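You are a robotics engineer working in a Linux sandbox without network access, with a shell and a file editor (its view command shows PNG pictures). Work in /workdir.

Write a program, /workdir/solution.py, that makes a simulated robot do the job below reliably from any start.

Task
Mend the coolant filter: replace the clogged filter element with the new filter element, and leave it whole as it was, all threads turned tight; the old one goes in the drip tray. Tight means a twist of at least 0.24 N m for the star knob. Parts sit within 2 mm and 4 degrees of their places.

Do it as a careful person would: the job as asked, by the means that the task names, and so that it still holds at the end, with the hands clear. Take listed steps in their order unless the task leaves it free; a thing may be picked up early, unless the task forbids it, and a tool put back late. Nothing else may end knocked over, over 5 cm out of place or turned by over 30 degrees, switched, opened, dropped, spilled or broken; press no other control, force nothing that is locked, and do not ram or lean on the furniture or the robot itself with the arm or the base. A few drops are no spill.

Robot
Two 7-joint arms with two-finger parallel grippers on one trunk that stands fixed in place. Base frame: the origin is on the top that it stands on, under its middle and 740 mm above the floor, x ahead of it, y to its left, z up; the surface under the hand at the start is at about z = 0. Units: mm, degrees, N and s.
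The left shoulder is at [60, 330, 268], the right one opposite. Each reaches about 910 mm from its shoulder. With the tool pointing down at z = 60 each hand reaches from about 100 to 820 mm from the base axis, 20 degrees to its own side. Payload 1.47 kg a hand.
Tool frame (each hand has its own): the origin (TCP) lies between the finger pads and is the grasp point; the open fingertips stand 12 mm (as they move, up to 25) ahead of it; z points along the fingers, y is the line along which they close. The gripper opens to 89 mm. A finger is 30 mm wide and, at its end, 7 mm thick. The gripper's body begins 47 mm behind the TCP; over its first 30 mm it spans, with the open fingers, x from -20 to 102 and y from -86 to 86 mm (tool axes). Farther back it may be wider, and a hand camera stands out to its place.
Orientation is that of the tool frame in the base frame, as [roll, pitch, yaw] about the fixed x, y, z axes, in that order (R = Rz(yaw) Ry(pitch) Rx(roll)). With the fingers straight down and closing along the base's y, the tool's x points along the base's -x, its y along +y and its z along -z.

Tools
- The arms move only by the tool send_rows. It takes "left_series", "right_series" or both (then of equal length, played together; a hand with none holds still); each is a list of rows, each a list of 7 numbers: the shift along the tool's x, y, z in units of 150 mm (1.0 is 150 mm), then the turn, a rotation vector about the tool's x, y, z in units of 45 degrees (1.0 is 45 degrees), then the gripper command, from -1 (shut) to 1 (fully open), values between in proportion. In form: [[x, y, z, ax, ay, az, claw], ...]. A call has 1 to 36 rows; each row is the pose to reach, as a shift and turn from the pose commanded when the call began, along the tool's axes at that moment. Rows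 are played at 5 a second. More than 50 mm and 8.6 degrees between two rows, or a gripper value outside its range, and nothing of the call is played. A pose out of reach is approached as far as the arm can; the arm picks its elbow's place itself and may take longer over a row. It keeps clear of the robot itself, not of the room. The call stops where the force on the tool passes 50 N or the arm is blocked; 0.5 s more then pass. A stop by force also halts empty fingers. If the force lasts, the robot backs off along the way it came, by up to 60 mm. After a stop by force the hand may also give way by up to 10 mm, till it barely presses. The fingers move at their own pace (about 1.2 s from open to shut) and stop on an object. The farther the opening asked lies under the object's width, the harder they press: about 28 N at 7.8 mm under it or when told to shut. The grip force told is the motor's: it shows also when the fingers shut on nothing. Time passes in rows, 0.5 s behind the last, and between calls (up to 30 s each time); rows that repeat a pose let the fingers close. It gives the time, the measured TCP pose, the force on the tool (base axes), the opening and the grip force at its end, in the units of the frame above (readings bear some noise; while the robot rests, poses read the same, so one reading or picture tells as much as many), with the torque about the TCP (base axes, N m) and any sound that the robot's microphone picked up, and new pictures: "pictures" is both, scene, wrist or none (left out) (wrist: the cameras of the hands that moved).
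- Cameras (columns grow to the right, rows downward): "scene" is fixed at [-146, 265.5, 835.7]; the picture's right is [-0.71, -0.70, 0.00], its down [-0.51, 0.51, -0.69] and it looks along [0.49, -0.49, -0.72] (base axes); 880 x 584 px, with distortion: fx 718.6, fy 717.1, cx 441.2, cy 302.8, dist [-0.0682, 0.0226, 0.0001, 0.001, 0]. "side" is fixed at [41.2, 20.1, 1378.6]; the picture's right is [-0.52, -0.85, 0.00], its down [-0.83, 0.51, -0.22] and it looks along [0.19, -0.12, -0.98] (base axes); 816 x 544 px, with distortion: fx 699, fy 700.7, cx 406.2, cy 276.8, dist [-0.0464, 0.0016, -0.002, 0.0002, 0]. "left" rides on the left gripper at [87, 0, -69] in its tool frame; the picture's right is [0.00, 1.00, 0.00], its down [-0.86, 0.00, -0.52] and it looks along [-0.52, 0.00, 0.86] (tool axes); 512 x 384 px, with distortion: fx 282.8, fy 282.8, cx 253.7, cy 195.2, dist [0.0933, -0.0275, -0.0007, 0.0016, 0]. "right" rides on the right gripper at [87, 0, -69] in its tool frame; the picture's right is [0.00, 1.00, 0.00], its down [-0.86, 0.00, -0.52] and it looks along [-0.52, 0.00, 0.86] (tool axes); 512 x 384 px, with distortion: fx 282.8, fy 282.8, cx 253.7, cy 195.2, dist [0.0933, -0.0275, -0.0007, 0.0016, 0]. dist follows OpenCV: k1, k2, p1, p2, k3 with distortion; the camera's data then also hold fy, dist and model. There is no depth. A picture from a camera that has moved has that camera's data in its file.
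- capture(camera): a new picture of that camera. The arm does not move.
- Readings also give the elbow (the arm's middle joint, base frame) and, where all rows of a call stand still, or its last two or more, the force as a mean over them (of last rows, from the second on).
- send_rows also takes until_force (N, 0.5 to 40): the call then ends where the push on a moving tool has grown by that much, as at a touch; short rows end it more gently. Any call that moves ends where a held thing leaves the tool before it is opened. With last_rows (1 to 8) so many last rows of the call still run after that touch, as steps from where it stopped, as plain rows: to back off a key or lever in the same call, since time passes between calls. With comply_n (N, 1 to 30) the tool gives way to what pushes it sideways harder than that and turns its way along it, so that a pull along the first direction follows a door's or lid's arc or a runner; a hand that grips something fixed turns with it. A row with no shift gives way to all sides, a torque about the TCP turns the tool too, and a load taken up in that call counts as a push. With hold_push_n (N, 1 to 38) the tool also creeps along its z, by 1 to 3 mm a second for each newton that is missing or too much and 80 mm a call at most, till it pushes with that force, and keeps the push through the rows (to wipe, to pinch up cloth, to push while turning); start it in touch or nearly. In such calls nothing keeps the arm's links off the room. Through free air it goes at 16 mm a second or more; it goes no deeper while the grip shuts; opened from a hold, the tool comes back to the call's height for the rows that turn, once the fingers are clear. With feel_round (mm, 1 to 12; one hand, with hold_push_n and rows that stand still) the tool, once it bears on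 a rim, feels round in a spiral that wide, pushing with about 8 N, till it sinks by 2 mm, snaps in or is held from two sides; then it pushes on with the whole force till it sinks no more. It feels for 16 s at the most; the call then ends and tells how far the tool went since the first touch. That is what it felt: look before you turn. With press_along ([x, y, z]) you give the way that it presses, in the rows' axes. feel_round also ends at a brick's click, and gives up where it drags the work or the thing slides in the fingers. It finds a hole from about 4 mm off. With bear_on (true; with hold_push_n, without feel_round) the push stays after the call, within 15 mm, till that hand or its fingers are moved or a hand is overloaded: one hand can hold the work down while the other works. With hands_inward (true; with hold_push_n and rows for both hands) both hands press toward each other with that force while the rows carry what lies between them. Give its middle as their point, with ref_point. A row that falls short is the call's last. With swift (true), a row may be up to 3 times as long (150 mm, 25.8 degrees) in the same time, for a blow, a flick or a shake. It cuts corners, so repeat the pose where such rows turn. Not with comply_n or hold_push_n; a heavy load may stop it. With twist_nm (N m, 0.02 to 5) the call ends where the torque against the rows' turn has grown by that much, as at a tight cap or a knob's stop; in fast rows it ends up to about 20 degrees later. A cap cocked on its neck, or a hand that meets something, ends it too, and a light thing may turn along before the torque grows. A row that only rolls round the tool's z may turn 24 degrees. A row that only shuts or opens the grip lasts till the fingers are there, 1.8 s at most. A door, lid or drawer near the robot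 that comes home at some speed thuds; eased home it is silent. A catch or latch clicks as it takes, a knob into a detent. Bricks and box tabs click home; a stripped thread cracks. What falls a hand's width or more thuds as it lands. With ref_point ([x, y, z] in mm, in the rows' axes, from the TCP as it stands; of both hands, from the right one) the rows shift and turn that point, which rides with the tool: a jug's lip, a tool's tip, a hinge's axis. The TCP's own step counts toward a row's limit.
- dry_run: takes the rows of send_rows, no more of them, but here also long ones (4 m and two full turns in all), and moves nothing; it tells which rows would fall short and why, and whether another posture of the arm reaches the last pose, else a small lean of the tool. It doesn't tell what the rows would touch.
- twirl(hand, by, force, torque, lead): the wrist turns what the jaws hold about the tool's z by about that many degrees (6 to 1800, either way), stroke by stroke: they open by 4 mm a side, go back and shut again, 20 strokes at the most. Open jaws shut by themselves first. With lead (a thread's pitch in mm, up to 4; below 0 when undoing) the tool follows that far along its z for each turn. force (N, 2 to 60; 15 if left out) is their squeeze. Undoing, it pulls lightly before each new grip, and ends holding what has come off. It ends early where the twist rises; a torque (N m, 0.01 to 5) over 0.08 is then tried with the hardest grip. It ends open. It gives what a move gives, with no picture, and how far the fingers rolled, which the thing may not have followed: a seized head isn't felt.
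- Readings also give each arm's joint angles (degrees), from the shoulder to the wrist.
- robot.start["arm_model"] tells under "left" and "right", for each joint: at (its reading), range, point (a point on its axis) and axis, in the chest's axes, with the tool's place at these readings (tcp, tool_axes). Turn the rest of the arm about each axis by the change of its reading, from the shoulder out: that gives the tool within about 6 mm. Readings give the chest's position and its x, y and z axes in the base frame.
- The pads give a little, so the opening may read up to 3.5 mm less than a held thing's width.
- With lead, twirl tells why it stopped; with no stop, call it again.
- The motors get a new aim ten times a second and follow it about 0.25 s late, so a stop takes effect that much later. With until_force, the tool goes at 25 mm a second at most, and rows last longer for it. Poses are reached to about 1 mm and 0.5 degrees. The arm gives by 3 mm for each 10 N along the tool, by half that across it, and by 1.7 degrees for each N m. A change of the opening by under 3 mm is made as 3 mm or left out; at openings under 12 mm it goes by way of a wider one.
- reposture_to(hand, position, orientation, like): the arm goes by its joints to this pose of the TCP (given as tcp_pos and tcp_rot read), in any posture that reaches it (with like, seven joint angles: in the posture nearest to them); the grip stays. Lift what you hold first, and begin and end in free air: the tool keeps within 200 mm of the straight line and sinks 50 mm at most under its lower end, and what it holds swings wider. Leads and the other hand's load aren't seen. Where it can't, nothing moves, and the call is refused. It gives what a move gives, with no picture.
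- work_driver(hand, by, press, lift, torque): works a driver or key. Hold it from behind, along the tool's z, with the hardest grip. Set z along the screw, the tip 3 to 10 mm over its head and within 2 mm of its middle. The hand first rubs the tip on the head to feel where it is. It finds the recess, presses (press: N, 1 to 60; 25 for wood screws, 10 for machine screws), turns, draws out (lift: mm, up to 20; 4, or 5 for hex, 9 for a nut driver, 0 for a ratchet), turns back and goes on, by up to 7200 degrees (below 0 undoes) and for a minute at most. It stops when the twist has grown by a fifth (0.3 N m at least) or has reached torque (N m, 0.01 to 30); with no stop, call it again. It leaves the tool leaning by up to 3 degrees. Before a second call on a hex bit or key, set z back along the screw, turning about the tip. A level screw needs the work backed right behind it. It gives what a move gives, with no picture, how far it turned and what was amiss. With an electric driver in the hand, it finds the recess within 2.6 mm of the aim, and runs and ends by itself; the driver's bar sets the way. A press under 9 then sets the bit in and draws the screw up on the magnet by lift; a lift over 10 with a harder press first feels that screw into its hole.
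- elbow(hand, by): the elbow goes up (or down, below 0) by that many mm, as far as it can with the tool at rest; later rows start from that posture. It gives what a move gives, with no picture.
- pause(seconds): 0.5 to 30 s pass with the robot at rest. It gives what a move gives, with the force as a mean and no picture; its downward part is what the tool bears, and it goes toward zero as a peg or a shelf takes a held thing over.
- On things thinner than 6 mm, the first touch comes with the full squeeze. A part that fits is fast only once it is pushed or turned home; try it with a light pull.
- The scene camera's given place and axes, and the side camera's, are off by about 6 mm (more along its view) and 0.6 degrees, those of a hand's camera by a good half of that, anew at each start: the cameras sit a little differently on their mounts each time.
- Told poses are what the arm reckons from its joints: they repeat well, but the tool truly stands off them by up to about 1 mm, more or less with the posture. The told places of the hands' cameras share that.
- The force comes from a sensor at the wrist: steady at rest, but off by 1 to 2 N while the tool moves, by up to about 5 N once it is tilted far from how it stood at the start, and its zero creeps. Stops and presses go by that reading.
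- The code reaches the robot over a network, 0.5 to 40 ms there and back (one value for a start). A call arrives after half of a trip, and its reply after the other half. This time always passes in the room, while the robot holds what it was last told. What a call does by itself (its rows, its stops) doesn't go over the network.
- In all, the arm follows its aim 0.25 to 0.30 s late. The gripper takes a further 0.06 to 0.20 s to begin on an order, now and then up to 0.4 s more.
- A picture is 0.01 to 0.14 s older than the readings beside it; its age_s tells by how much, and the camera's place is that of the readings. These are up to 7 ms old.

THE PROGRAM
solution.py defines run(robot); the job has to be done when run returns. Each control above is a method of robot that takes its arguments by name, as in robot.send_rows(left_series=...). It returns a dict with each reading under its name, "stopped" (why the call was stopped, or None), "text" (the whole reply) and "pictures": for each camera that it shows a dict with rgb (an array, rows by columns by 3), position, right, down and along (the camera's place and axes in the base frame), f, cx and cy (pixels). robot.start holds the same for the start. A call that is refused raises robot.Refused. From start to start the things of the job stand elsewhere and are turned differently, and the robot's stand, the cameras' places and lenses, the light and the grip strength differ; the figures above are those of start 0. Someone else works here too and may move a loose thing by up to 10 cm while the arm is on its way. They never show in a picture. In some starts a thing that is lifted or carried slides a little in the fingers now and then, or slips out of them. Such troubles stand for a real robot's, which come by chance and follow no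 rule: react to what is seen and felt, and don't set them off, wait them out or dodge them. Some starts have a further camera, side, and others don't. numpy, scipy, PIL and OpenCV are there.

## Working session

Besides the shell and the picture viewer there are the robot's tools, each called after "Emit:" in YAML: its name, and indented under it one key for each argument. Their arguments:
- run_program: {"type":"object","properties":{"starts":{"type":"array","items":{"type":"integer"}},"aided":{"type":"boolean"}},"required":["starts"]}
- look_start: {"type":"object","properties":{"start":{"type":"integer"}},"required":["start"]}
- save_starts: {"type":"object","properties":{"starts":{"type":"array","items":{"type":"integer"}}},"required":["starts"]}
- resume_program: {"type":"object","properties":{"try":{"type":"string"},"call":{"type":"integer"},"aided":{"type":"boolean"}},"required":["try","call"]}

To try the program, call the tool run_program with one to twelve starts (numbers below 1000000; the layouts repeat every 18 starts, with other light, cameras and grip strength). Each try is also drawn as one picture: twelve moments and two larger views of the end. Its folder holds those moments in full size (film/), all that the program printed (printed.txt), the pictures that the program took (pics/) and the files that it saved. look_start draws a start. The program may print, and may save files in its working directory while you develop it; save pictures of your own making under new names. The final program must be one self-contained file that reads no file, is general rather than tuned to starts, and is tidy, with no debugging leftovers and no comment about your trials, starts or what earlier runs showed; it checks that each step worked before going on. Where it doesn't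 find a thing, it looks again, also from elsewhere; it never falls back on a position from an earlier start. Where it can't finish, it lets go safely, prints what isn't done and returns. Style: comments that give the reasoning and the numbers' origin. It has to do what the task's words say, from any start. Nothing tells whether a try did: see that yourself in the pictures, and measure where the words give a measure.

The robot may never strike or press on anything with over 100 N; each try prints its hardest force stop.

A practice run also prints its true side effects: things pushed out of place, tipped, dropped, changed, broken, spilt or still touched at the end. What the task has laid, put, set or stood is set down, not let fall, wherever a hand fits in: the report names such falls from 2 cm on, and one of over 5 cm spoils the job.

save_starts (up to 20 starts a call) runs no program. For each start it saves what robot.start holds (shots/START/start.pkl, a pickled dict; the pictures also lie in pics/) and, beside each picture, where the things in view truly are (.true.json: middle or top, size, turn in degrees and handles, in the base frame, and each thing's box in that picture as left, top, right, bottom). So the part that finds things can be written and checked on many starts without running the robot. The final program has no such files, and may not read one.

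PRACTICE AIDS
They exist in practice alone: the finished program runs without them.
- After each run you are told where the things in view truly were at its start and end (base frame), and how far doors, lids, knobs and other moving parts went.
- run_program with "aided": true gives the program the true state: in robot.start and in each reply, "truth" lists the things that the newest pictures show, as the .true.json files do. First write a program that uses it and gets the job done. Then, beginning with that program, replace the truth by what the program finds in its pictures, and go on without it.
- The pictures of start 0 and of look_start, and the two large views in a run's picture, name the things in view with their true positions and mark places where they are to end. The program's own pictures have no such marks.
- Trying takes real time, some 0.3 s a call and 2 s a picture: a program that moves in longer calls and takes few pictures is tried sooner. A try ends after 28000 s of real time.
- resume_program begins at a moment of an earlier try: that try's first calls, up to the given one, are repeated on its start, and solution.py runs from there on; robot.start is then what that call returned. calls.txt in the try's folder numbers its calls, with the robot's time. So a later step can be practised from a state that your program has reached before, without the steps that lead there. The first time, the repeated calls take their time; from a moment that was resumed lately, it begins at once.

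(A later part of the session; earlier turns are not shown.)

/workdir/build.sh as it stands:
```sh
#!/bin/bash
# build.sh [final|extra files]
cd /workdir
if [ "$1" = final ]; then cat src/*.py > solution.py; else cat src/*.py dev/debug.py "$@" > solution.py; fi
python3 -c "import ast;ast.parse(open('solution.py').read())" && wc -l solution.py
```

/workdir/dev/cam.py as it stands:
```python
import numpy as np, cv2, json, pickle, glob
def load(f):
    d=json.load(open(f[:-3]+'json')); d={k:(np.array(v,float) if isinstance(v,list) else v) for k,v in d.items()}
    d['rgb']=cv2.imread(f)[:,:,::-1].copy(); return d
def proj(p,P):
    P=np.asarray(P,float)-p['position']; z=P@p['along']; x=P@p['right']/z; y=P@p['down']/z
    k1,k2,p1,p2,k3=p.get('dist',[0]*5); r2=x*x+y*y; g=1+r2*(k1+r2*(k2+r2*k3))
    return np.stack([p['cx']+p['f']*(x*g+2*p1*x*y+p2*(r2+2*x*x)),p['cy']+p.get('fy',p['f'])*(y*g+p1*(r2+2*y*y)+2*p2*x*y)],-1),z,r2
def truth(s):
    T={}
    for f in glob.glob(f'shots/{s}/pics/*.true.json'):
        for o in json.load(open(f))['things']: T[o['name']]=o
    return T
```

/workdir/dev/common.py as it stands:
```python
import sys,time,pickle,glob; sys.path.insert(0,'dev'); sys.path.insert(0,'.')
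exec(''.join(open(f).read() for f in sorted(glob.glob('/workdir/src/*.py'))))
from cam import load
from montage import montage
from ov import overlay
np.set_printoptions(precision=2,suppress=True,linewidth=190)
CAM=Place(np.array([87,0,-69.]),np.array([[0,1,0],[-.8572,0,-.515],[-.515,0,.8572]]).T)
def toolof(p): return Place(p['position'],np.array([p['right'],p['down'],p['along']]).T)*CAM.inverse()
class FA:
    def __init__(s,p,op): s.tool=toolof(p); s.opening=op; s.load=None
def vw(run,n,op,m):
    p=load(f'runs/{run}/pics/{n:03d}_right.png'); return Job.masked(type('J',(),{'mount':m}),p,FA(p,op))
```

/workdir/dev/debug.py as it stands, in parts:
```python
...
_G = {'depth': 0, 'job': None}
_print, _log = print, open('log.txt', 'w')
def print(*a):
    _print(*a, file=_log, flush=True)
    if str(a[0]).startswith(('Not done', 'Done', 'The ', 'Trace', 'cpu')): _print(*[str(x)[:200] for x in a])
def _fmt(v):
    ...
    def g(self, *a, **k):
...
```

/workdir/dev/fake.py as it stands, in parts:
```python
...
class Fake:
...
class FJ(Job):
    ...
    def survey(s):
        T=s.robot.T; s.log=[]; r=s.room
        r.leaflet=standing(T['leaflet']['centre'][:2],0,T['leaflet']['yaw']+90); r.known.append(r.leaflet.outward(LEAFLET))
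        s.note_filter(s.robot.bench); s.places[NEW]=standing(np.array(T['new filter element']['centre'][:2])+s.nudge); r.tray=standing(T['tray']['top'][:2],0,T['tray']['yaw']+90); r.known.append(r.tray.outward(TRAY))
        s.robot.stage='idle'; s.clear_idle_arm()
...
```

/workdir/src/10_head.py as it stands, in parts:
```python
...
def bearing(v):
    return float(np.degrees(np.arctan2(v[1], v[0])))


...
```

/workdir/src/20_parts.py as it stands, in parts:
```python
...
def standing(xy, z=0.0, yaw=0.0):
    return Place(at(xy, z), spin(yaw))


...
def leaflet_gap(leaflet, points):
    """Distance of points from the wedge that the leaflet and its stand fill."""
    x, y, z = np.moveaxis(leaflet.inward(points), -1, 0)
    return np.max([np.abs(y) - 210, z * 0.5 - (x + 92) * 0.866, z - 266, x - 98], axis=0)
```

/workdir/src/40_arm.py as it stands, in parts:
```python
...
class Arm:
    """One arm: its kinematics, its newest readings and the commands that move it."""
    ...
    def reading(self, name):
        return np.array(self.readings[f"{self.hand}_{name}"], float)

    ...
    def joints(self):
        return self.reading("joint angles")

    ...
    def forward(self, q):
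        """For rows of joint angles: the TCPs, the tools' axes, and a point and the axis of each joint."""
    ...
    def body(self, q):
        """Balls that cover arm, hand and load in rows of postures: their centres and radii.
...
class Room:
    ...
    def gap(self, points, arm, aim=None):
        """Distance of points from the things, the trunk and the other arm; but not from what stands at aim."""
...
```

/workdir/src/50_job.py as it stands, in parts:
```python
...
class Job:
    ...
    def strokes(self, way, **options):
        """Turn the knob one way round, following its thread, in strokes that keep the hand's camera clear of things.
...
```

```bash
cd /workdir && cat dev/x5.py; sed -n '318,336p' runs/026_start120/calls.txt | cut -c1-200; grep -E "^calibrate|^survey" runs/026_start120/log.txt runs/026_start122/log.txt | cut -c1-220; grep -A8 "> start_thread" runs/026_start120/log.txt | cut -c1-170
```

```text
def run(robot):
    job = Job(robot); _G['job'] = job
    arm = job.arm; arm.asked = 0
    def st(tag):
        t=[t for t in arm.readings.get('truth', []) if 'knob' in t['name']]
        _print(tag, _fmt(arm.tool)[1:], arm.opening, arm.reading('wrist_force'), arm.reading('torque')[2], str(arm.readings['stopped'])[11:18], [(x['centre'][2], x['yaw']) for x in t])
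    def pull():
        arm.send([[0,0,-k,0,0,0] for k in (1,2,3,4)], until_force=4); st(' pull')
        arm.send([[0,0,k,0,0,0] for k in (1,2,3,4,5,6,7)], until_force=3); st(' down')
    pull()
    for a in (10,20,40,70):
        n=int(a/20)+1
        arm.send([[0,0,0,0,0,a*k/n] for k in range(1,n+1)]); st('roll%d'%a)
        pull()
318 626.1 s send_rows
319 627.3 s send_rows
320 628.7 s reposture_to
321 629.7 s reposture_to
322 631.0 s reposture_to
323 632.0 s reposture_to
324 633.4 s send_rows
325 635.9 s send_rows
326 637.9 s send_rows
327 639.3 s send_rows
328 640.9 s send_rows
329 645.5 s send_rows
330 646.9 s send_rows
331 651.4 s send_rows
332 653.0 s send_rows
333 657.8 s send_rows
334 659.2 s send_rows
335 663.7 s send_rows
336 665.3 s send_rows
runs/026_start120/log.txt:survey = None P(228.4 45.0 0.0 y0 t0.0)P(554.5 -338.4 0.0 y150 t0.0)P(235.6 -128.1 0.0 y0 t0.0)P(480.0 55.0 0.0 y4 t0.0)
runs/026_start120/log.txt:calibrate = None P(231.1 41.1 0.0 y-0 t0.0)[2.76, 0.47, 0.57, 0.22, 0.11, 0.22]P(230.9 40.6 121.0 y-0 t0.0)
runs/026_start122/log.txt:survey = None P(71.8 187.9 0.0 y0 t0.0)P(280.1 -293.5 0.0 y20 t0.0)P(142.7 -73.2 0.0 y0 t0.0)P(305.0 315.0 0.0 y4 t0.0)
runs/026_start122/log.txt:calibrate = None P(78.8 191.4 0.0 y0 t0.0)[-0.56, -0.55, -0.41, -0.05, 0.18, 0.23]P(78.9 191.9 121.0 y60 t0.0)
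 > start_thread call 319
     carry t629 [146. 117.] foot 35
     carry t630 [117. 130.] foot 36
     carry t631 [183.  92.] foot 112
     carry t632 [232.  40.] foot 159
  bring_over ([231.1  41.1 128. ]) (0) (0) 30 = P(231.3 40.8 159.4 y60 t0.1)  q[ 65  -9   0 134   0  55   5]
   #325 send_rows t636 P(230.7 40.8 159.5 y60 t0.1) op 34.4 F [ 0.4 -0.3  0.6] stopped in row 10 TOUCH  
  lower P(231.3 40.8 159.4 y60 t0.1) = 0.08 
  #326 send_rows t638 P(231.2 39.9 159.2 y0 t0.1) op 34.4 F [ 0.2 -4.3  3.7]   
```

```bash
cd /workdir && cat > dev/x6.py <<'E'

def run(robot):
    job = Job(robot); _G['job'] = job
    arm = job.arm; arm.asked = 0
    job.room.filter = standing((231.1, 41.1))
    snd = Arm.send
    def send(self, steps, **k):
        r = snd(self, steps, **k)
        _print(len(steps), np.round(steps[-1], 1)[[0, 1, 2, 5]], _fmt(arm.tool)[1:], arm.opening, arm.reading('wrist_force'), arm.reading('torque')[2])
        return r
    Arm.send = send
    for i, _ in enumerate(job.strokes(1)):
        if i == 6: break
    _print(arm.readings['text'][:900])
E
./build.sh dev/x6.py
```

```text
1641 solution.py
```

Emit:
resume_program:
  try: "026_start120"
  call: 327
  aided: true

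```text
start 120: the program ran to its end; ended at 725 s after 28 calls; force stops 0; side effects: cf knob is still touched; picture: runs/027_start120/film.png
truly, at the start (base frame, mm): new filter element middle [236.0, -122.0, 28.0], turned -60.0 degrees; filter housing middle [230.0, 40.0, 71.0], turned -90.0 degrees; sealing collar middle [230.0, 40.0, 116.0], turned -90.0 degrees; star knob middle [230.0, 40.0, 132.0], turned -90.0 degrees; tray top [549.0, -333.0, 4.0], turned -119.0 degrees; leaflet middle [483.0, 60.0, 133.0], turned -85.0 degrees; drip tray middle [549.0, -333.0, 15.0], turned -119.0 degrees
truly, at the end (base frame, mm): new filter element middle [230.0, 40.0, 64.0], turned -60.0 degrees; filter housing middle [230.0, 40.0, 71.0], turned -112.0 degrees; sealing collar middle [230.0, 40.0, 117.0], turned -179.0 degrees; star knob middle [230.0, 40.0, 136.0], turned 151.0 degrees; clogged filter element middle [555.0, -339.0, 32.0], turned 150.0 degrees; tray top [549.0, -333.0, 4.0], turned -119.0 degrees; leaflet middle [483.0, 60.0, 133.0], turned -85.0 degrees
. 0. 0. 0.] (230.1 40.0 159.1 y120 t0.4) 34.4 [-3.4 -2.6  2.7] -0.01
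20 [  0.    0.    0.4 120. ] (230.4 39.9 158.7 y0 t0.3) 34.4 [-3.4 -6.   3.2] -0.02
1 [0. 0. 0. 0.] (230.4 39.8 158.6 y0 t0.3) 53.2 [ 0.6 -0.3  0.4] 0.0
20 [   0.8    0.     0.2 -120. ] (232.7 41.1 158.2 y120 t0.6) 53.2 [ 0.3 -0.7  0.2] -0.01
1 [0. 0. 0. 0.] (230.0 39.8 158.4 y120 t0.5) 34.4 [-5.  -4.7  3.5] 0.0
20 [  0.    0.    0.4 120. ] (229.8 39.9 158.0 y1 t0.6) 34.4 [-5.1 -5.5  3.8] 0.01
1 [0. 0. 0. 0.] (229.9 39.9 157.9 y1 t0.5) 53.2 [ 0.2 -0.5  0.4] -0.01
20 [   1.3    0.1   -0.1 -120. ] (234.1 40.7 157.9 y120 t0.9) 53.2 [ 0.2 -0.2 -0.3] -0.01
1 [0. 0. 0. 0.] (230.6 38.9 158.4 y120 t0.4) 34.4 [-7.5 -6.1  4.5] -0.01
20 [  0.    0.    0.4 120. ] (229.2 40.0 157.9 y1 t0.3) 34.4 [-9.2 -3.7  4.5] 0.02
1 [0. 0. 0. 0.] (229.2 39.9 157.9 y1 t0.3) 53.2 [ 0.4 -0.3  0.2] -0.01
20 [   2.     0.1    0.4 -120. ] (235.6 41.2 156.9 y120 t0.9) 53.2 [ 0.1 -0.1  0. ] 0.0
1 [0. 0. 0. 0.] (230.9 38.6 157.6 y120 t0.2) 34.4 [-11.3  -9.2   7.7] 0.03
20 [  0.   -0.    0.4 120. ] (228.7 40.1 157.2 y1 t0.3) 34.4 [-16.2  -6.4   7.3] 0.02
1 [0. 0. 0. 0.] (228.7 40.1 157.2 y1 t0.2) 53.2 [ 0.3 -0.2  0.4] -0.01
20 [   2.5    0.3    0.1 -120. ] (238.6 40.5 156.9 y120 t1.1) 53.6 [-1.4 -0.2  0.5] -0.04
1 [0. 0. 0. 0.] (232.4 36.4 157.2 y121 t0.2) 37.7 [-14.6 -13.7   8.8] 0.04
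21 [ -0.    0.    0.4 120. ] (224.9 39.9 155.8 y1 t0.4) 34.4 [-31.4 -10.2  12.3] -0.03
1 [0. 0. 0. 0.] (224.8 39.9 155.8 y1 t0.4) 53.2 [-0.1 -0.3  0. ] -0.01
20 [   6.4    0.2   -0.9 -120. ] (240.0 39.2 156.4 y121 t0.7) 55.2 [-10.2  -3.2   2.2] -0.01
1 [0. 0. 0. 0.] (232.6 36.5 158.1 y121 t0.4) 39.6 [-26.4 -16.8  15.4] 0.13
20 [ -0.    0.    0.4 120. ] (232.8 40.0 157.7 y1 t0.4) 34.4 [-25.   -6.5  10.9] 0.01
time_s: 724.5
left_tcp_pos: [388.5, 242.4, 399.6]
left_tcp_rot: [179.9, 0.1, 104.8]
left_wrist_force: [-0.6, 0.2, -0.4]
left_torque: [-0.03, -0.08, -0.01]
left_opening: 88.8
left_grasp_force: 0.1
left_joint angles: [13.2, -24.9, 1.3, 112.7, 0.6, 92.1, 119.1]
left_elbow: [-14.1, 345.9, 555.9]
right_tcp_pos: [232.8, 40.0, 157.7]
right_tcp_rot: [-179.7, -0.2, 1.3]
right_wrist_force: [-25.0, -6.5, 10.9]
right_torque: [-0.16, 0.68, 0.01]
right_opening: 34.4
right_grasp_force: 28.2
right_joint angles: [36.9, -7.4, 27.6, 136.6, 4.4, 49.7, 60.2]
right_elbow: [52.0, -304.9, 565.1]
right joints allow a turn about the tool's z of: [110.0, -240.0]
chest position: [0.0, 0.1, 268.0]
chest axes: [[1.0, 0.0, 0.0002], [0.0, 1.0, 0.0], [-0.0002, 0.0, 1.0]]
```

```bash
cd /workdir && cat > /tmp/t14.py <<'E'
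exec(open('dev/fake.py').read().split("if __name__")[0])
rb=Fake(14); j=FJ(rb); rb.job=j; j.nudge=np.zeros(2); j.survey(); arm=j.arm; room=j.room
print('idle',j.idle.joints.round())
arm.readings['right_opening']=53
for q0 in ([87,14,1,112,0,54,148],[74,15,15,112,-4,54,148]):
  for j7 in (165,148,128,108,88,68,48,28,-60,-90,-120,-150,-165):
    q=np.array([q0],float); q[0,6]=j7
    pos,rot,_,_=arm.forward(q); c,r=arm.body(q); g=room.gap(c,arm,room.filter.xy)[0]-r
    oc,orr=j.idle.body(j.idle.joints[None]); d=cdist(c[0],oc[0])-r[:,None]-orr
    o=np.argsort(g)[:3]
    print(j7,'yaw %.0f'%bearing(rot[0,:,0]),[(int(i),int(g[i]),int(d[i].argmin()),int(d[i].min()),int(leaflet_gap(room.leaflet,c[0,i])-r[i])) for i in o])
E
python3 /tmp/t14.py
```

```text
idle [ 60. -12.   0.  75.   0. 116.   0.]
165 yaw -77 [(0, 9, 30, 368, 368), (1, 9, 30, 402, 354), (19, 17, 0, 17, 219)]
148 yaw -60 [(0, 9, 30, 368, 368), (1, 9, 30, 402, 354), (19, 17, 0, 17, 219)]
128 yaw -40 [(0, 9, 30, 368, 368), (1, 9, 30, 402, 354), (19, 17, 0, 17, 219)]
108 yaw -20 [(0, 9, 30, 368, 368), (1, 9, 30, 402, 354), (19, 17, 0, 17, 219)]
88 yaw -0 [(0, 9, 30, 368, 368), (1, 9, 30, 402, 354), (17, 9, 0, 9, 210)]
68 yaw 20 [(17, 3, 0, 3, 220), (0, 9, 30, 368, 368), (1, 9, 30, 402, 354)]
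48 yaw 40 [(17, 2, 0, 2, 229), (0, 9, 30, 368, 368), (1, 9, 30, 402, 354)]
28 yaw 60 [(17, 6, 0, 6, 237), (0, 9, 30, 368, 368), (1, 9, 30, 402, 354)]
-60 yaw 148 [(21, -6, 0, -6, 281), (20, 8, 0, 8, 270), (0, 9, 30, 368, 368)]
-90 yaw 178 [(0, 9, 30, 368, 368), (1, 9, 30, 402, 354), (18, 10, 0, 10, 208)]
-120 yaw -152 [(18, 2, 0, 2, 224), (0, 9, 30, 368, 368), (1, 9, 30, 402, 354)]
-150 yaw -122 [(18, 5, 0, 5, 236), (0, 9, 30, 368, 368), (1, 9, 30, 402, 354)]
-165 yaw -107 [(0, 9, 30, 368, 368), (1, 9, 30, 402, 354), (18, 11, 0, 11, 240)]
165 yaw -74 [(0, 9, 30, 380, 382), (1, 9, 30, 390, 340), (19, 16, 0, 16, 217)]
148 yaw -57 [(0, 9, 30, 380, 382), (1, 9, 30, 390, 340), (19, 16, 0, 16, 217)]
128 yaw -37 [(0, 9, 30, 380, 382), (1, 9, 30, 390, 340), (19, 16, 0, 16, 217)]
108 yaw -17 [(0, 9, 30, 380, 382), (1, 9, 30, 390, 340), (19, 16, 0, 16, 217)]
88 yaw 3 [(0, 9, 30, 380, 382), (1, 9, 30, 390, 340), (17, 9, 0, 9, 209)]
68 yaw 23 [(17, 3, 0, 3, 220), (0, 9, 30, 380, 382), (1, 9, 30, 390, 340)]
48 yaw 43 [(17, 3, 0, 3, 229), (0, 9, 30, 380, 382), (1, 9, 30, 390, 340)]
28 yaw 63 [(17, 8, 0, 8, 236), (0, 9, 30, 380, 382), (1, 9, 30, 390, 340)]
-60 yaw 151 [(21, 0, 0, 0, 282), (0, 9, 30, 380, 382), (1, 9, 30, 390, 340)]
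-90 yaw -179 [(0, 9, 30, 380, 382), (1, 9, 30, 390, 340), (18, 10, 0, 10, 208)]
-120 yaw -149 [(18, 3, 0, 3, 224), (0, 9, 30, 380, 382), (1, 9, 30, 390, 340)]
-150 yaw -119 [(18, 7, 0, 7, 235), (0, 9, 30, 380, 382), (1, 9, 30, 390, 340)]
-165 yaw -104 [(0, 9, 30, 380, 382), (1, 9, 30, 390, 340), (18, 13, 0, 13, 239)]
```

View /workdir/runs/026_start122/film.png

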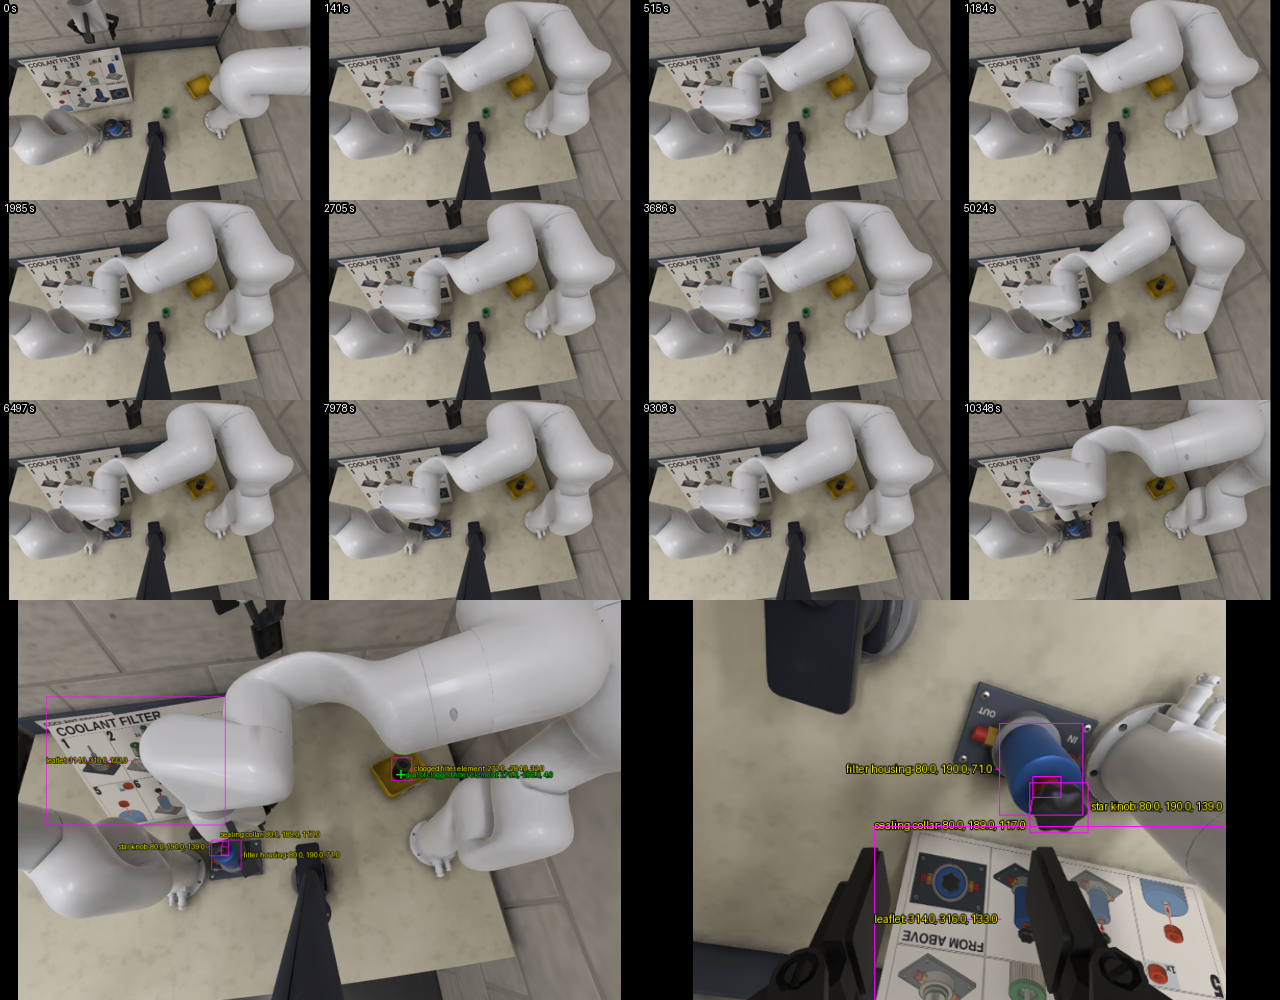

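```bash
cd /workdir && cat build.sh && wc -l src/*.py && cat src/10_head.py src/20_parts.py
```

```text
#!/bin/bash
# build.sh [final|extra files]
cd /workdir
if [ "$1" = final ]; then cat src/*.py > solution.py; else cat src/*.py dev/debug.py "$@" > solution.py; fi
python3 -c "import ast;ast.parse(open('solution.py').read())" && wc -l solution.py
   70 src/10_head.py
  117 src/20_parts.py
  321 src/30_vision.py
  327 src/40_arm.py
  687 src/50_job.py
 1522 total
"""Replace the element of the coolant filter.

The filter is a stack on one tie rod: element, pressure plate, housing, sealing
collar, star knob.  The right hand takes it apart from the top, parks each part
on a free patch of the bench, stands the clogged element in the drip tray, and
builds the stack up again round the new one.  Units: mm, degrees, N.
"""
from dataclasses import dataclass
from itertools import chain, product

import cv2
import numpy as np
from scipy.optimize import least_squares, minimize
from scipy.spatial import ConvexHull
from scipy.spatial.distance import cdist
from scipy.spatial.transform import Rotation


class Trouble(Exception):
    """A step did not work."""


class NoRoom(Trouble):
    """The arm can't get to a place without touching something."""


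class Lost(Trouble):
    """The part has slipped, or isn't where it should be, and has to be sought."""


def unit(angle):
    return np.array([np.cos(np.radians(angle)), np.sin(np.radians(angle))])


def bearing(v):
    return float(np.degrees(np.arctan2(v[1], v[0])))


def wrap(angle, period=360):
    return (angle + period / 2) % period - period / 2


def turn(vector):
    """Rotation matrix of a rotation vector in degrees."""
    return cv2.Rodrigues(np.radians(np.asarray(vector, float)))[0]


def spin(angle):
    return turn([0, 0, angle])


def at(xy, z):
    return np.array([xy[0], xy[1], z], float)


def ring(radius, z, lobes=0.0):
    """72 points on a level circle; with lobes, on the knob's six-pointed star."""
    a = np.radians(np.arange(0, 360, 5))
    r = radius - lobes * (1 - np.cos(6 * a)) / 2
    return np.c_[r * np.cos(a), r * np.sin(a), np.full(len(a), z)]


def drum(radius, bottom, top, lobes=0.0):
    return np.r_[ring(radius, bottom, lobes), ring(radius, top, lobes)]


def box(half_x, half_y, bottom, top):
    return np.array([[x, y, z] for x in (-half_x, half_x) for y in (-half_y, half_y) for z in (bottom, top)], float)


# ------------------------------------------------------------------ the things

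@dataclass(frozen=True, eq=False)
class Part:
    name: str
    colour: str
    mark: np.ndarray     # the piece of that colour by which it is measured while upright
    pieces: tuple        # convex bodies that make it up, the widest first; its foot is at the origin
    width: float         # across the place where it is gripped
    grip: float          # the TCP's height over its foot when it is gripped
    seat: float          # the height of its foot in the whole filter
    rights: float        # let go at this tilt, its weight still pulls it upright
    rests: tuple = (0, 90, 180)     # the tilts at which it can lie on a flat top
    reversible: bool = False

    @property
    def solid(self):
        return np.concatenate(self.pieces)

    @property
    def radius(self):
        return self.solid[:, 0].max()

    @property
    def height(self):
        return self.solid[:, 2].max()

    @property
    def middle(self):
        return np.array([0, 0, self.height / 2])


# Sizes are those of the filter's parts.  The fingertips stand 21 to 25 mm ahead
# of the TCP, so each grip height leaves them a few mm over what lies under the
# gripped piece.  The tilts are some 12 degrees short of tipping over.
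KNOB = Part("star knob", "black", drum(19.7, 10.5, 21.8, 3.4), (drum(18.5, 10.5, 21.8), drum(9, 0, 10.5)), 35, 31, 121, 20,
            (0, 50, 90, 180))
COLLAR = Part("sealing collar", "red", drum(11.1, 0.3, 8.6), (drum(11, 0, 9),), 22, 27, 112, 50, reversible=True)
HOUSING = Part("filter housing", "blue", drum(28.8, 0, 81.3), (drum(29, 0, 82),), 58, 78, 30, 20)
PLATE = Part("pressure plate", "yellow", np.r_[drum(19.1, 0, 3), ring(9, 13.7)], (drum(19, 0, 3), drum(9, 3, 14)), 18, 31, 92, 64,
             (0, 90, 132, 180))
OLD = Part("clogged element", "dark", drum(21, 0, 55.7), (drum(21, 0, 56),), 42, 60, 36, 20, reversible=True)
NEW = Part("new element", "green", drum(21, 52.5, 55.7), (drum(21, 0, 56),), 42, 60, 36, 20, reversible=True)

ROD_TOP = 128
PITCH = 1.25
BASE_PLATE = box(46.5, 68.3, 0, 6)
# What stays fixed, as upright blocks (half lengths, rounding, height): base
# plate, pipe fittings, spigot, core tube, tie rod.
FIXTURE = (((46, 68), 0, 6), ((0, 52), 12, 30), ((0, 0), 34, 36), ((0, 0), 13, 82), ((0, 0), 4, ROD_TOP))
TRAY = box(55, 70, 0, 30)
TRAY_FLOOR = 4
# The robot's trunk as balls (centre, radius): a foot, a bracket, and a pole that leans back.
TRUNK = np.array([(0, 0, 30, 55), (45, 0, 95, 38)] + [(-16 * k, 0, 100 + 60 * k, 42) for k in range(11)], float)

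# The leaflet is a board of 420 x 300 mm that leans back at 60 degrees on a
# stand 190 mm deep.  Its coloured drawings serve as landmarks: colour, mm to
# the left of the board's middle, mm up the board.
LEAFLET = np.array([[x, y, z] for x, z in ((-97, 0), (62, 266), (98, 266), (98, 0)) for y in range(-210, 211, 30)], float)
DRAWINGS = (("blue", -151, 215), ("blue", -186, 258), ("blue", -51, 76), ("blue", -152, 78),
            ("red", 150, 74), ("red", 116, 124), ("yellow", -50, 202), ("yellow", -85, 257),
            ("green", 51, 226), ("green", 16, 264))


@dataclass
class Place:
    """Where a thing's foot is, and how the thing is turned."""
    pos: np.ndarray
    rot: np.ndarray

    @property
    def xy(self):
        return self.pos[:2]

    @property
    def yaw(self):
        return bearing(self.rot[:, 0])

    @property
    def tilt(self):
        return float(np.degrees(np.arccos(np.clip(self.rot[2, 2], -1, 1))))

    @property
    def upright(self):
        return self.tilt < 0.01

    def outward(self, points):
        return points @ self.rot.T + self.pos

    def inward(self, points):
        return (points - self.pos) @ self.rot

    def inverse(self):
        return Place(-self.pos @ self.rot, self.rot.T)

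    def raised(self, height):
        return Place(self.pos + [0, 0, height], self.rot)

    def __mul__(self, other):
        return Place(self.outward(other.pos), self.rot @ other.rot)


def standing(xy, z=0.0, yaw=0.0):
    return Place(at(xy, z), spin(yaw))


def within(place, corners, point, margin=0.0):
    """Does a point lie over a box's ground plan?"""
    return bool(place and (np.abs(place.inward(point)[:2]) < corners[-1, :2] + margin).all())


def leaflet_gap(leaflet, points):
    """Distance of points from the wedge that the leaflet and its stand fill."""
    x, y, z = np.moveaxis(leaflet.inward(points), -1, 0)
    return np.max([np.abs(y) - 210, z * 0.5 - (x + 92) * 0.866, z - 266, x - 98], axis=0)
```

```bash
cd /workdir && cat src/40_arm.py
```

```text
# ---------------------------------------------------------------------- moving

CARRY = 35  # how high over the bench a load travels: just over the tray's rim and the small parts


def downward(yaw, lean=0.0):
    """The tool pointing down with its camera toward yaw; lean tips the wrist that way too."""
    return spin(yaw) @ turn([0, lean, 0]) @ turn([180, 0, 0])


def fingertip(opening):
    """How far the fingertips stand ahead of the TCP: they swing on arcs, from 25 mm shut to 12 mm open."""
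    return 25.2 - 13.2 * ((opening - 16) / 73) ** 2


def past_corner(a, b):
    """Distance from a corner, given the distances from its two faces (below 0 inside)."""
    return np.where((a > 0) & (b > 0), np.hypot(a, b), np.maximum(a, b))


def finger_corners(opening):
    return box(15, opening / 2 + 7, 0, fingertip(opening))


def askew(axis):
    """Is an axis, in the tool's frame, so far (33 degrees) out of the fingers' plane that no lean stands it up?"""
    return abs(axis[1]) > 0.55


def upright_lean(part, axis):
    """The tool's lean that stands a held part upright, given the part's axis in the tool's frame."""
    if askew(axis):
        return 0.0
    lean = bearing(-axis[[2, 0]])
    return wrap(lean + 20, 180) - 20 if part.reversible else lean


class Arm:
    """One arm: its kinematics, its newest readings and the commands that move it."""

    FINGERS = 22

    def __init__(self, robot, hand, readings):
        self.robot, self.hand, self.readings = robot, hand, readings
        model = robot.start["arm_model"][hand]
        chest = Place(np.array(readings["chest position"]), np.array(readings["chest axes"]).T)
        self.zero, self.limits = np.array(model["at"]), np.array(model["range"])
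        self.points, self.axes = chest.outward(np.array(model["point"])), np.array(model["axis"]) @ chest.rot.T
        self.axes /= np.linalg.norm(self.axes, axis=1, keepdims=True)
        self.first = chest * Place(np.array(model["tcp"]), np.array(model["tool_axes"]).T)
        self.base, self.sign = self.points[0, :2], np.sign(self.axes[0, 2])
        self.asked = self.opening
        self.load = None    # the held part, and its place in the tool's frame
        self.gripped = 0.0  # the opening at which it is held
        self.mishaps = []   # postures in which it was stopped, or which the robot refused

    def reading(self, name):
        return np.array(self.readings[f"{self.hand}_{name}"], float)

    @property
    def tool(self):
        return Place(self.reading("tcp_pos"), Rotation.from_euler("xyz", self.reading("tcp_rot"), True).as_matrix())

    @property
    def joints(self):
        return self.reading("joint angles")

    @property
    def opening(self):
        return float(self.reading("opening"))

    def forward(self, q):
        """For rows of joint angles: the TCPs, the tools' axes, and a point and the axis of each joint."""
        rot, pos, points, axes = np.tile(np.eye(3), (len(q), 1, 1)), 0, [], []
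        for i, (point, axis) in enumerate(zip(self.points, self.axes)):
            points.append(rot @ point + pos)
            axes.append(rot @ axis)
            rot = rot @ Rotation.from_rotvec(np.outer(q[:, i] - self.zero[i], axis), True).as_matrix()
            pos = points[-1] - rot @ point
        return rot @ self.first.pos + pos, rot @ self.first.rot, np.stack(points, 1), np.stack(axes, 1)

    def solve(self, tools, seeds):
        """Joint angles for tool places, by damped least squares, and which of them are reached.

        The third joint stays as in the seeds: it picks the elbow's side.
        """
        want, want_rot = np.array([t.pos for t in tools]), np.array([t.rot for t in tools])
        q, free = np.array(seeds, float), [0, 1, 3, 4, 5, 6]
        for _ in range(20):
            pos, rot, points, axes = self.forward(q)
            miss = np.c_[want - pos, 200 * Rotation.from_matrix(want_rot @ rot.transpose(0, 2, 1)).as_rotvec()]
            slope = np.concatenate([np.cross(axes, pos[:, None] - points), 200 * axes], 2)[:, free]
            step = np.linalg.solve(slope @ slope.transpose(0, 2, 1) + 20 * np.eye(6), slope @ miss[..., None])
            q[:, free] += np.clip(np.degrees(step[..., 0]), -15, 15)
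        inside = (q > self.limits[:, 0] + 2) & (q < self.limits[:, 1] - 2)
        return q, inside.all(1) & (np.abs(miss).max(1) < 1)

    def seed(self, tool, swivel):
        """A posture near that for a tool place: elbow up, and swivel degrees to the side."""
        azimuth = bearing(tool.xy - self.base)
        return [self.sign * azimuth - swivel, 0, swivel, 120, 0, 60, wrap(self.sign * (azimuth - tool.yaw))]

    def body(self, q):
        """Balls that cover arm, hand and load in rows of postures: their centres and radii.

        The first two are the shoulder; those from FINGERS on are fingers and load.
        """
        pos, rot, points, axes = self.forward(q)
        shoulder, elbow, wrist, flange = (points[:, i] for i in (0, 3, 4, 6))
        # The two arms are mirror images; elbow and forearm bulge toward the arm's own side.
        ahead, elbow_side, wrist_side = self.sign * axes[:, 4], -self.sign * axes[:, 3], -self.sign * axes[:, 5]
        links = [(shoulder + side * 65 * axes[:, 1], 60) for side in (-1, 1)]
        links += [((shoulder + points[:, 2]) / 2, 65), (points[:, 2], 60)]
        links += [(elbow - 35 * elbow_side, 60), (elbow + 65 * elbow_side, 58), (wrist - 325 * ahead + 55 * elbow_side, 52)]
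        links += [(wrist - back * ahead + out * wrist_side, radius) for back, out, radius in (
            (290, 0, 58), (230, 0, 56), (175, 0, 56), (115, 35, 42), (60, 68, 36), (0, 60, 46), (0, 0, 52))]
        links += [(flange - back * rot[..., 2], 50) for back in (0, 50, 100)]
        hand = [((0, -35, -85), 38), ((0, 35, -85), 38), ((0, 0, -135), 55), ((50, 0, -95), 20), ((87, 0, -69), 22)]
        half, tip = self.opening / 2, fingertip(self.opening)
        for side in (-1, 1):
            hand += [((x, side * (half + 3.5), tip - 5), 5) for x in (-10, 0, 10)]
            hand += [((0, side * (half + out), tip - back), 16) for out, back in ((2, 28), (12, 50), (26, 72))]
        if self.load:
            part, place = self.load
            low = min(part.radius, part.height / 2)
            hand += [(place.outward(np.array([0, 0, z])), part.radius) for z in (low, part.height - low)]
        centres = [c for c, _ in links] + [rot @ np.array(c, float) + pos for c, _ in hand]
        return np.stack(centres, 1), np.array([r for _, r in links + hand], float)

    def call(self, control, **arguments):
        """Use a control of the robot and give the reason for a stop, if any; raises Lost if the load has gone."""
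        self.readings.update(getattr(self.robot, control)(**arguments))
        stopped = self.readings["stopped"]
        if self.load and (abs(self.opening - self.gripped) > 2 or "left the tool" in str(stopped)):
            # Once they have had time to shut, empty fingers close far more than a shift in the grip would let them.
            self.readings.update(self.robot.pause(seconds=2))
            if self.opening < 0.62 * self.gripped:
                part, self.load = self.load[0], None
                raise Lost(f"the {part.name} slipped out")
            self.gripped = self.opening
        if "blocked" in str(stopped) or (stopped and control == "reposture_to"):
            self.mishaps.append(self.joints)
            raise Trouble(f"the {self.hand} arm was stopped on its way")
        return stopped

    def send(self, steps, **options):
        """Play rows of shift (mm) and turn (degrees) in the tool's axes."""
        claw = float(np.clip(self.asked / 44.5 - 1, -1, 1))
        rows = [[*(np.array(step, float) / ([150] * 3 + [45] * 3)).tolist(), claw] for step in steps]
        return self.call("send_rows", **{self.hand + "_series": rows}, **options)

    def move(self, goal, pace=30.0, **options):
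        """Take the tool straight to a place, by pace mm and 6 degrees a row at most."""
        while True:
            way = self.tool.inverse() * goal
            whole = np.r_[way.pos, Rotation.from_matrix(way.rot).as_rotvec(degrees=True)]
            count = int(max(np.linalg.norm(whole[:3]) / pace, np.linalg.norm(whole[3:]) / 6)) + 1
            stopped = self.send([whole * k / count for k in range(1, min(count, 36) + 1)], **options)
            if stopped or count <= 36:
                return stopped

    def set_fingers(self, opening):
        self.asked = opening
        self.send([np.zeros(6)])

    def assume(self, q):
        """Go to a posture by the joints."""
        pos, rot, _, _ = self.forward(q[None])
        try:
            self.call("reposture_to", hand=self.hand, position=pos[0].tolist(), like=q.tolist(),
                      orientation=Rotation.from_matrix(rot[0]).as_euler("xyz", True).tolist())
        except self.robot.Refused:
            self.mishaps.append(q)
            raise NoRoom(f"the {self.hand} arm would meet the robot") from None


class Room:
    """What is known to stand about, and ways that keep clear of it."""

    def __init__(self, arms):
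        self.arms = arms
        self.leaflet = self.filter = self.tray = None
        self.places = {}    # where each part is, unless it is held or lost
        self.random = np.random.default_rng(0)
        # No wall can stand where the arms start, where their shoulders swing, or in the aisle behind them.
        self.known = [ring(140, 0)[::3] + at(arm.base - [back, 0], 0) for arm in arms for back in (0, 200)]
        for arm in arms:
            centres, radii = arm.body(arm.joints[None])
            self.known += [ring(r - 25, 0)[::6] + c for c, r in zip(centres[0], radii) if r > 25]

    def square_off(self):
        """The walls run square to the base plate, so the corners between the known things are free of them too."""
        known = self.filter.inward(np.concatenate(self.known))
        self.known.append(self.filter.outward(np.array(list(product(*zip(known.min(0), known.max(0)))))))

    def wall_gap(self, points):
        """How far points lie inside the outline of all that is known: walls may stand anywhere beyond."""
        sides = ConvexHull(np.concatenate(self.known)[:, :2]).equations
        return -(points[..., :2] @ sides[:, :2].T + sides[:, 2]).max(-1)

    def floor(self, point):
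        return BASE_PLATE[-1, 2] if within(self.filter, BASE_PLATE, point) else TRAY_FLOOR * within(self.tray, TRAY, point)

    def on_rod(self, part):
        place = self.places.get(part)
        return bool(place) and np.linalg.norm(place.xy - self.filter.xy) < 8 and place.pos[2] > 20

    def blocks(self):
        """What stands on the bench, as upright blocks: place, half lengths, rounding and height."""
        blocks = [(standing(arm.base), (0, 0), *size) for arm in self.arms for size in ((66, 20), (52, 200))]
        if self.filter:
            blocks += [(self.filter, *block) for block in FIXTURE]
        if self.tray:
            for half, side in product(np.diag(TRAY[-1, :2]), (-1, 1)):
                blocks.append((self.tray * standing(side * half), TRAY[-1, :2] - half, 3, TRAY[-1, 2]))
        for part, place in self.places.items():
            middle, points = place.outward(part.middle), place.outward(part.solid)
            blocks.append((standing(middle), (0, 0), np.hypot(*(points - middle).T[:2]).max(), points[:, 2].max()))
        return blocks

    def gap(self, points, arm, aim=None):
        """Distance of points from the things, the trunk and the other arm; but not from what stands at aim."""
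        gaps = [leaflet_gap(self.leaflet, points)] if self.leaflet else []
        for place, half, rounding, height in self.blocks():
            if aim is None or np.linalg.norm(place.xy - aim) > 8:
                x, y = np.moveaxis(np.abs(place.inward(points)[..., :2]) - half, -1, 0)
                gaps.append(past_corner(past_corner(x, y) - rounding, points[..., 2] - height))
        other = next(a for a in self.arms if a is not arm)
        centres, radii = other.body(other.joints[None])
        balls = cdist(points.reshape(-1, 3), np.r_[TRUNK[:, :3], centres[0]]) - np.r_[TRUNK[:, 3], radii]
        return np.min(gaps + [balls.min(1).reshape(points.shape[:-1])], axis=0)

    def judge(self, arm, q, aim=None):
        """For rows of postures: the least gap, and a score in mm that grows with gaps up to 35 mm.

        Passing the known outline isn't forbidden, for mostly no wall is there, but it costs dearly.
        At an aim, fingers and load are meant to come close to the bench.
        """
        centres, radii = arm.body(q)
        gaps = self.gap(centres, arm, aim)
        last = None if aim is None else Arm.FINGERS
        gaps[:, :last] = np.minimum(gaps[:, :last], centres[:, :last, 2])
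        gaps = np.minimum(gaps - radii, 35)[:, 2:]
        least, beyond = gaps.min(1), np.minimum(self.wall_gap(centres) - radii, 10).min(1)
        score = least + 0.2 * gaps.mean(1) + 2 * beyond + 5 * np.minimum(least - 8, 0)
        for mishap in arm.mishaps:
            score -= 10 * np.maximum(20 - np.abs(q - mishap)[:, :6].max(1), 0)
        return least, score

    def choose(self, arm, tools, costs=0.0, rise=0.0, aim=None):
        """The best of several tool places, each to be entered from rise mm above: it and the posture up there."""
        swivels, index = np.array(list(product((0, -25, 25, -50, 50, -75, 75), range(len(tools))))).T
        q = np.array([arm.seed(tools[i], swivel) for swivel, i in zip(swivels, index)])
        score = np.full(len(q), np.inf)
        for height in np.linspace(0, rise, 3 if rise else 1):
            q, reached = arm.solve([tools[i].raised(height) for i in index], q)
            gap, here = self.judge(arm, q, aim)
            q, index, score = (values[reached & (gap > 0)] for values in (q, index, np.minimum(score, here)))
            if len(q) == 0:
                raise NoRoom("the hand has no room")
        # A small swivel and a last joint near its middle leave room for whatever comes next.
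        score -= (np.zeros(len(tools)) + costs)[index] + 0.08 * np.abs(q[:, 2]) + 0.05 * np.abs(q[:, 6])
        best = (score - 0.08 * np.abs(q - arm.joints)[:, :6].max(1)).argmax()
        return tools[index[best]], q[best]

    def route(self, arm, goal):
        """The corners of a way to a posture that touches nothing known.

        If the direct way is tighter than its ends, two corners on it are pushed
        about at random, hand and elbow, by less and less, and the best are kept.
        """
        def rate(ways):
            q = np.linspace(ways[:, :-1], ways[:, 1:], 9, axis=2)[:, :, 1:]
            gap, score = (values.reshape(len(ways), -1) for values in self.judge(arm, q.reshape(-1, 7)))
            length = np.abs(np.diff(ways, axis=1))[..., :6].max(2).sum(1)
            # A load had better go round a thing than over it.
            height = arm.forward(ways.reshape(-1, 7))[0][:, 2].reshape(len(ways), -1).sum(1) if arm.load else 0
            return gap.min(1), score.min(1), score.min(1) + score.mean(1) - 0.2 * length - 0.1 * height

        best = direct = np.linspace(arm.joints, goal, 4)
        end_gaps, end_scores = self.judge(arm, direct[::3])
        (gap,), (worst,), (merit,) = rate(direct[None])
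        if worst > end_scores.min() - 5:
            return direct[::3]
        pos, rot, _, _ = arm.forward(direct[1:3])
        push = np.zeros((2, 4))
        for spread in (60, 140, 100, 60, 30) + (140, 100, 60, 30) * (arm.load is None):
            noise = self.random.normal(size=(40, 1, 4)) + 0.6 * self.random.normal(size=(40, 2, 4))
            pushes = push + spread * noise * [0.8, 0.8, 0.8, 0.3]
            seeds = direct[1:3] + pushes[..., 3:] * [-1, 0, 1, 0, 0, 0, 0]
            tools = [Place(pos[k] + pair[k, :3], rot[k]) for pair in pushes for k in (0, 1)]
            corners, reached = arm.solve(tools, seeds.reshape(-1, 7))
            ways = np.tile(direct, (40, 1, 1))
            ways[:, 1:3] = corners.reshape(-1, 2, 7)
            gaps, _, merits = rate(ways)
            merits[~reached.reshape(-1, 2).all(1)] = -np.inf
            if merits.max() > merit:
                i = merits.argmax()
                best, push, gap, merit = ways[i], pushes[i], gaps[i], merits[i]
        if gap < min(end_gaps[0], 3) - 1:
            raise NoRoom(f"the {arm.hand} arm finds no free way")
        return best

    def sink(self, arm, before, q, after):
        """Lower a posture on a way till the load is at carrying height, or passes something by 16 mm."""
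        (pos,), (rot,), _, _ = arm.forward(q[None])
        tool, (part, held) = Place(pos, rot), arm.load
        spare = max((tool * held).outward(part.solid)[:, 2].min() - CARRY, 0)
        lower, reached = arm.solve([tool.raised(-drop) for drop in np.linspace(0, spare, 10)], [q] * 10)
        ways = np.concatenate([np.linspace(end, lower, 10, axis=1) for end in (before, after)], 1)
        gap, score = (values.reshape(10, -1) for values in self.judge(arm, ways.reshape(-1, 7)))
        free = reached & ((gap >= np.minimum(gap[0], 16) - 0.5) & (score > score[0] - 40)).all(1)
        return lower[free][-1] if free.any() else q

    def travel(self, arm, goal):
        """Bring the arm to a posture.  A load goes slowly, in short steps, and low: if it slips, it hasn't far to fall."""
        corners = self.route(arm, goal)
        way = [arm.joints]
        for start, end in zip(corners, corners[1:]):
            steps = int(np.abs(end - start)[:6].max() / (18 if arm.load else 70)) + 1
            way += list(np.linspace(start, end, steps + 1)[1:])
        for i in range(1, len(way) - 1) if arm.load else ():
            way[i] = self.sink(arm, *way[i - 1:i + 2])
        for q in way[1:]:
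            arm.assume(q)
```

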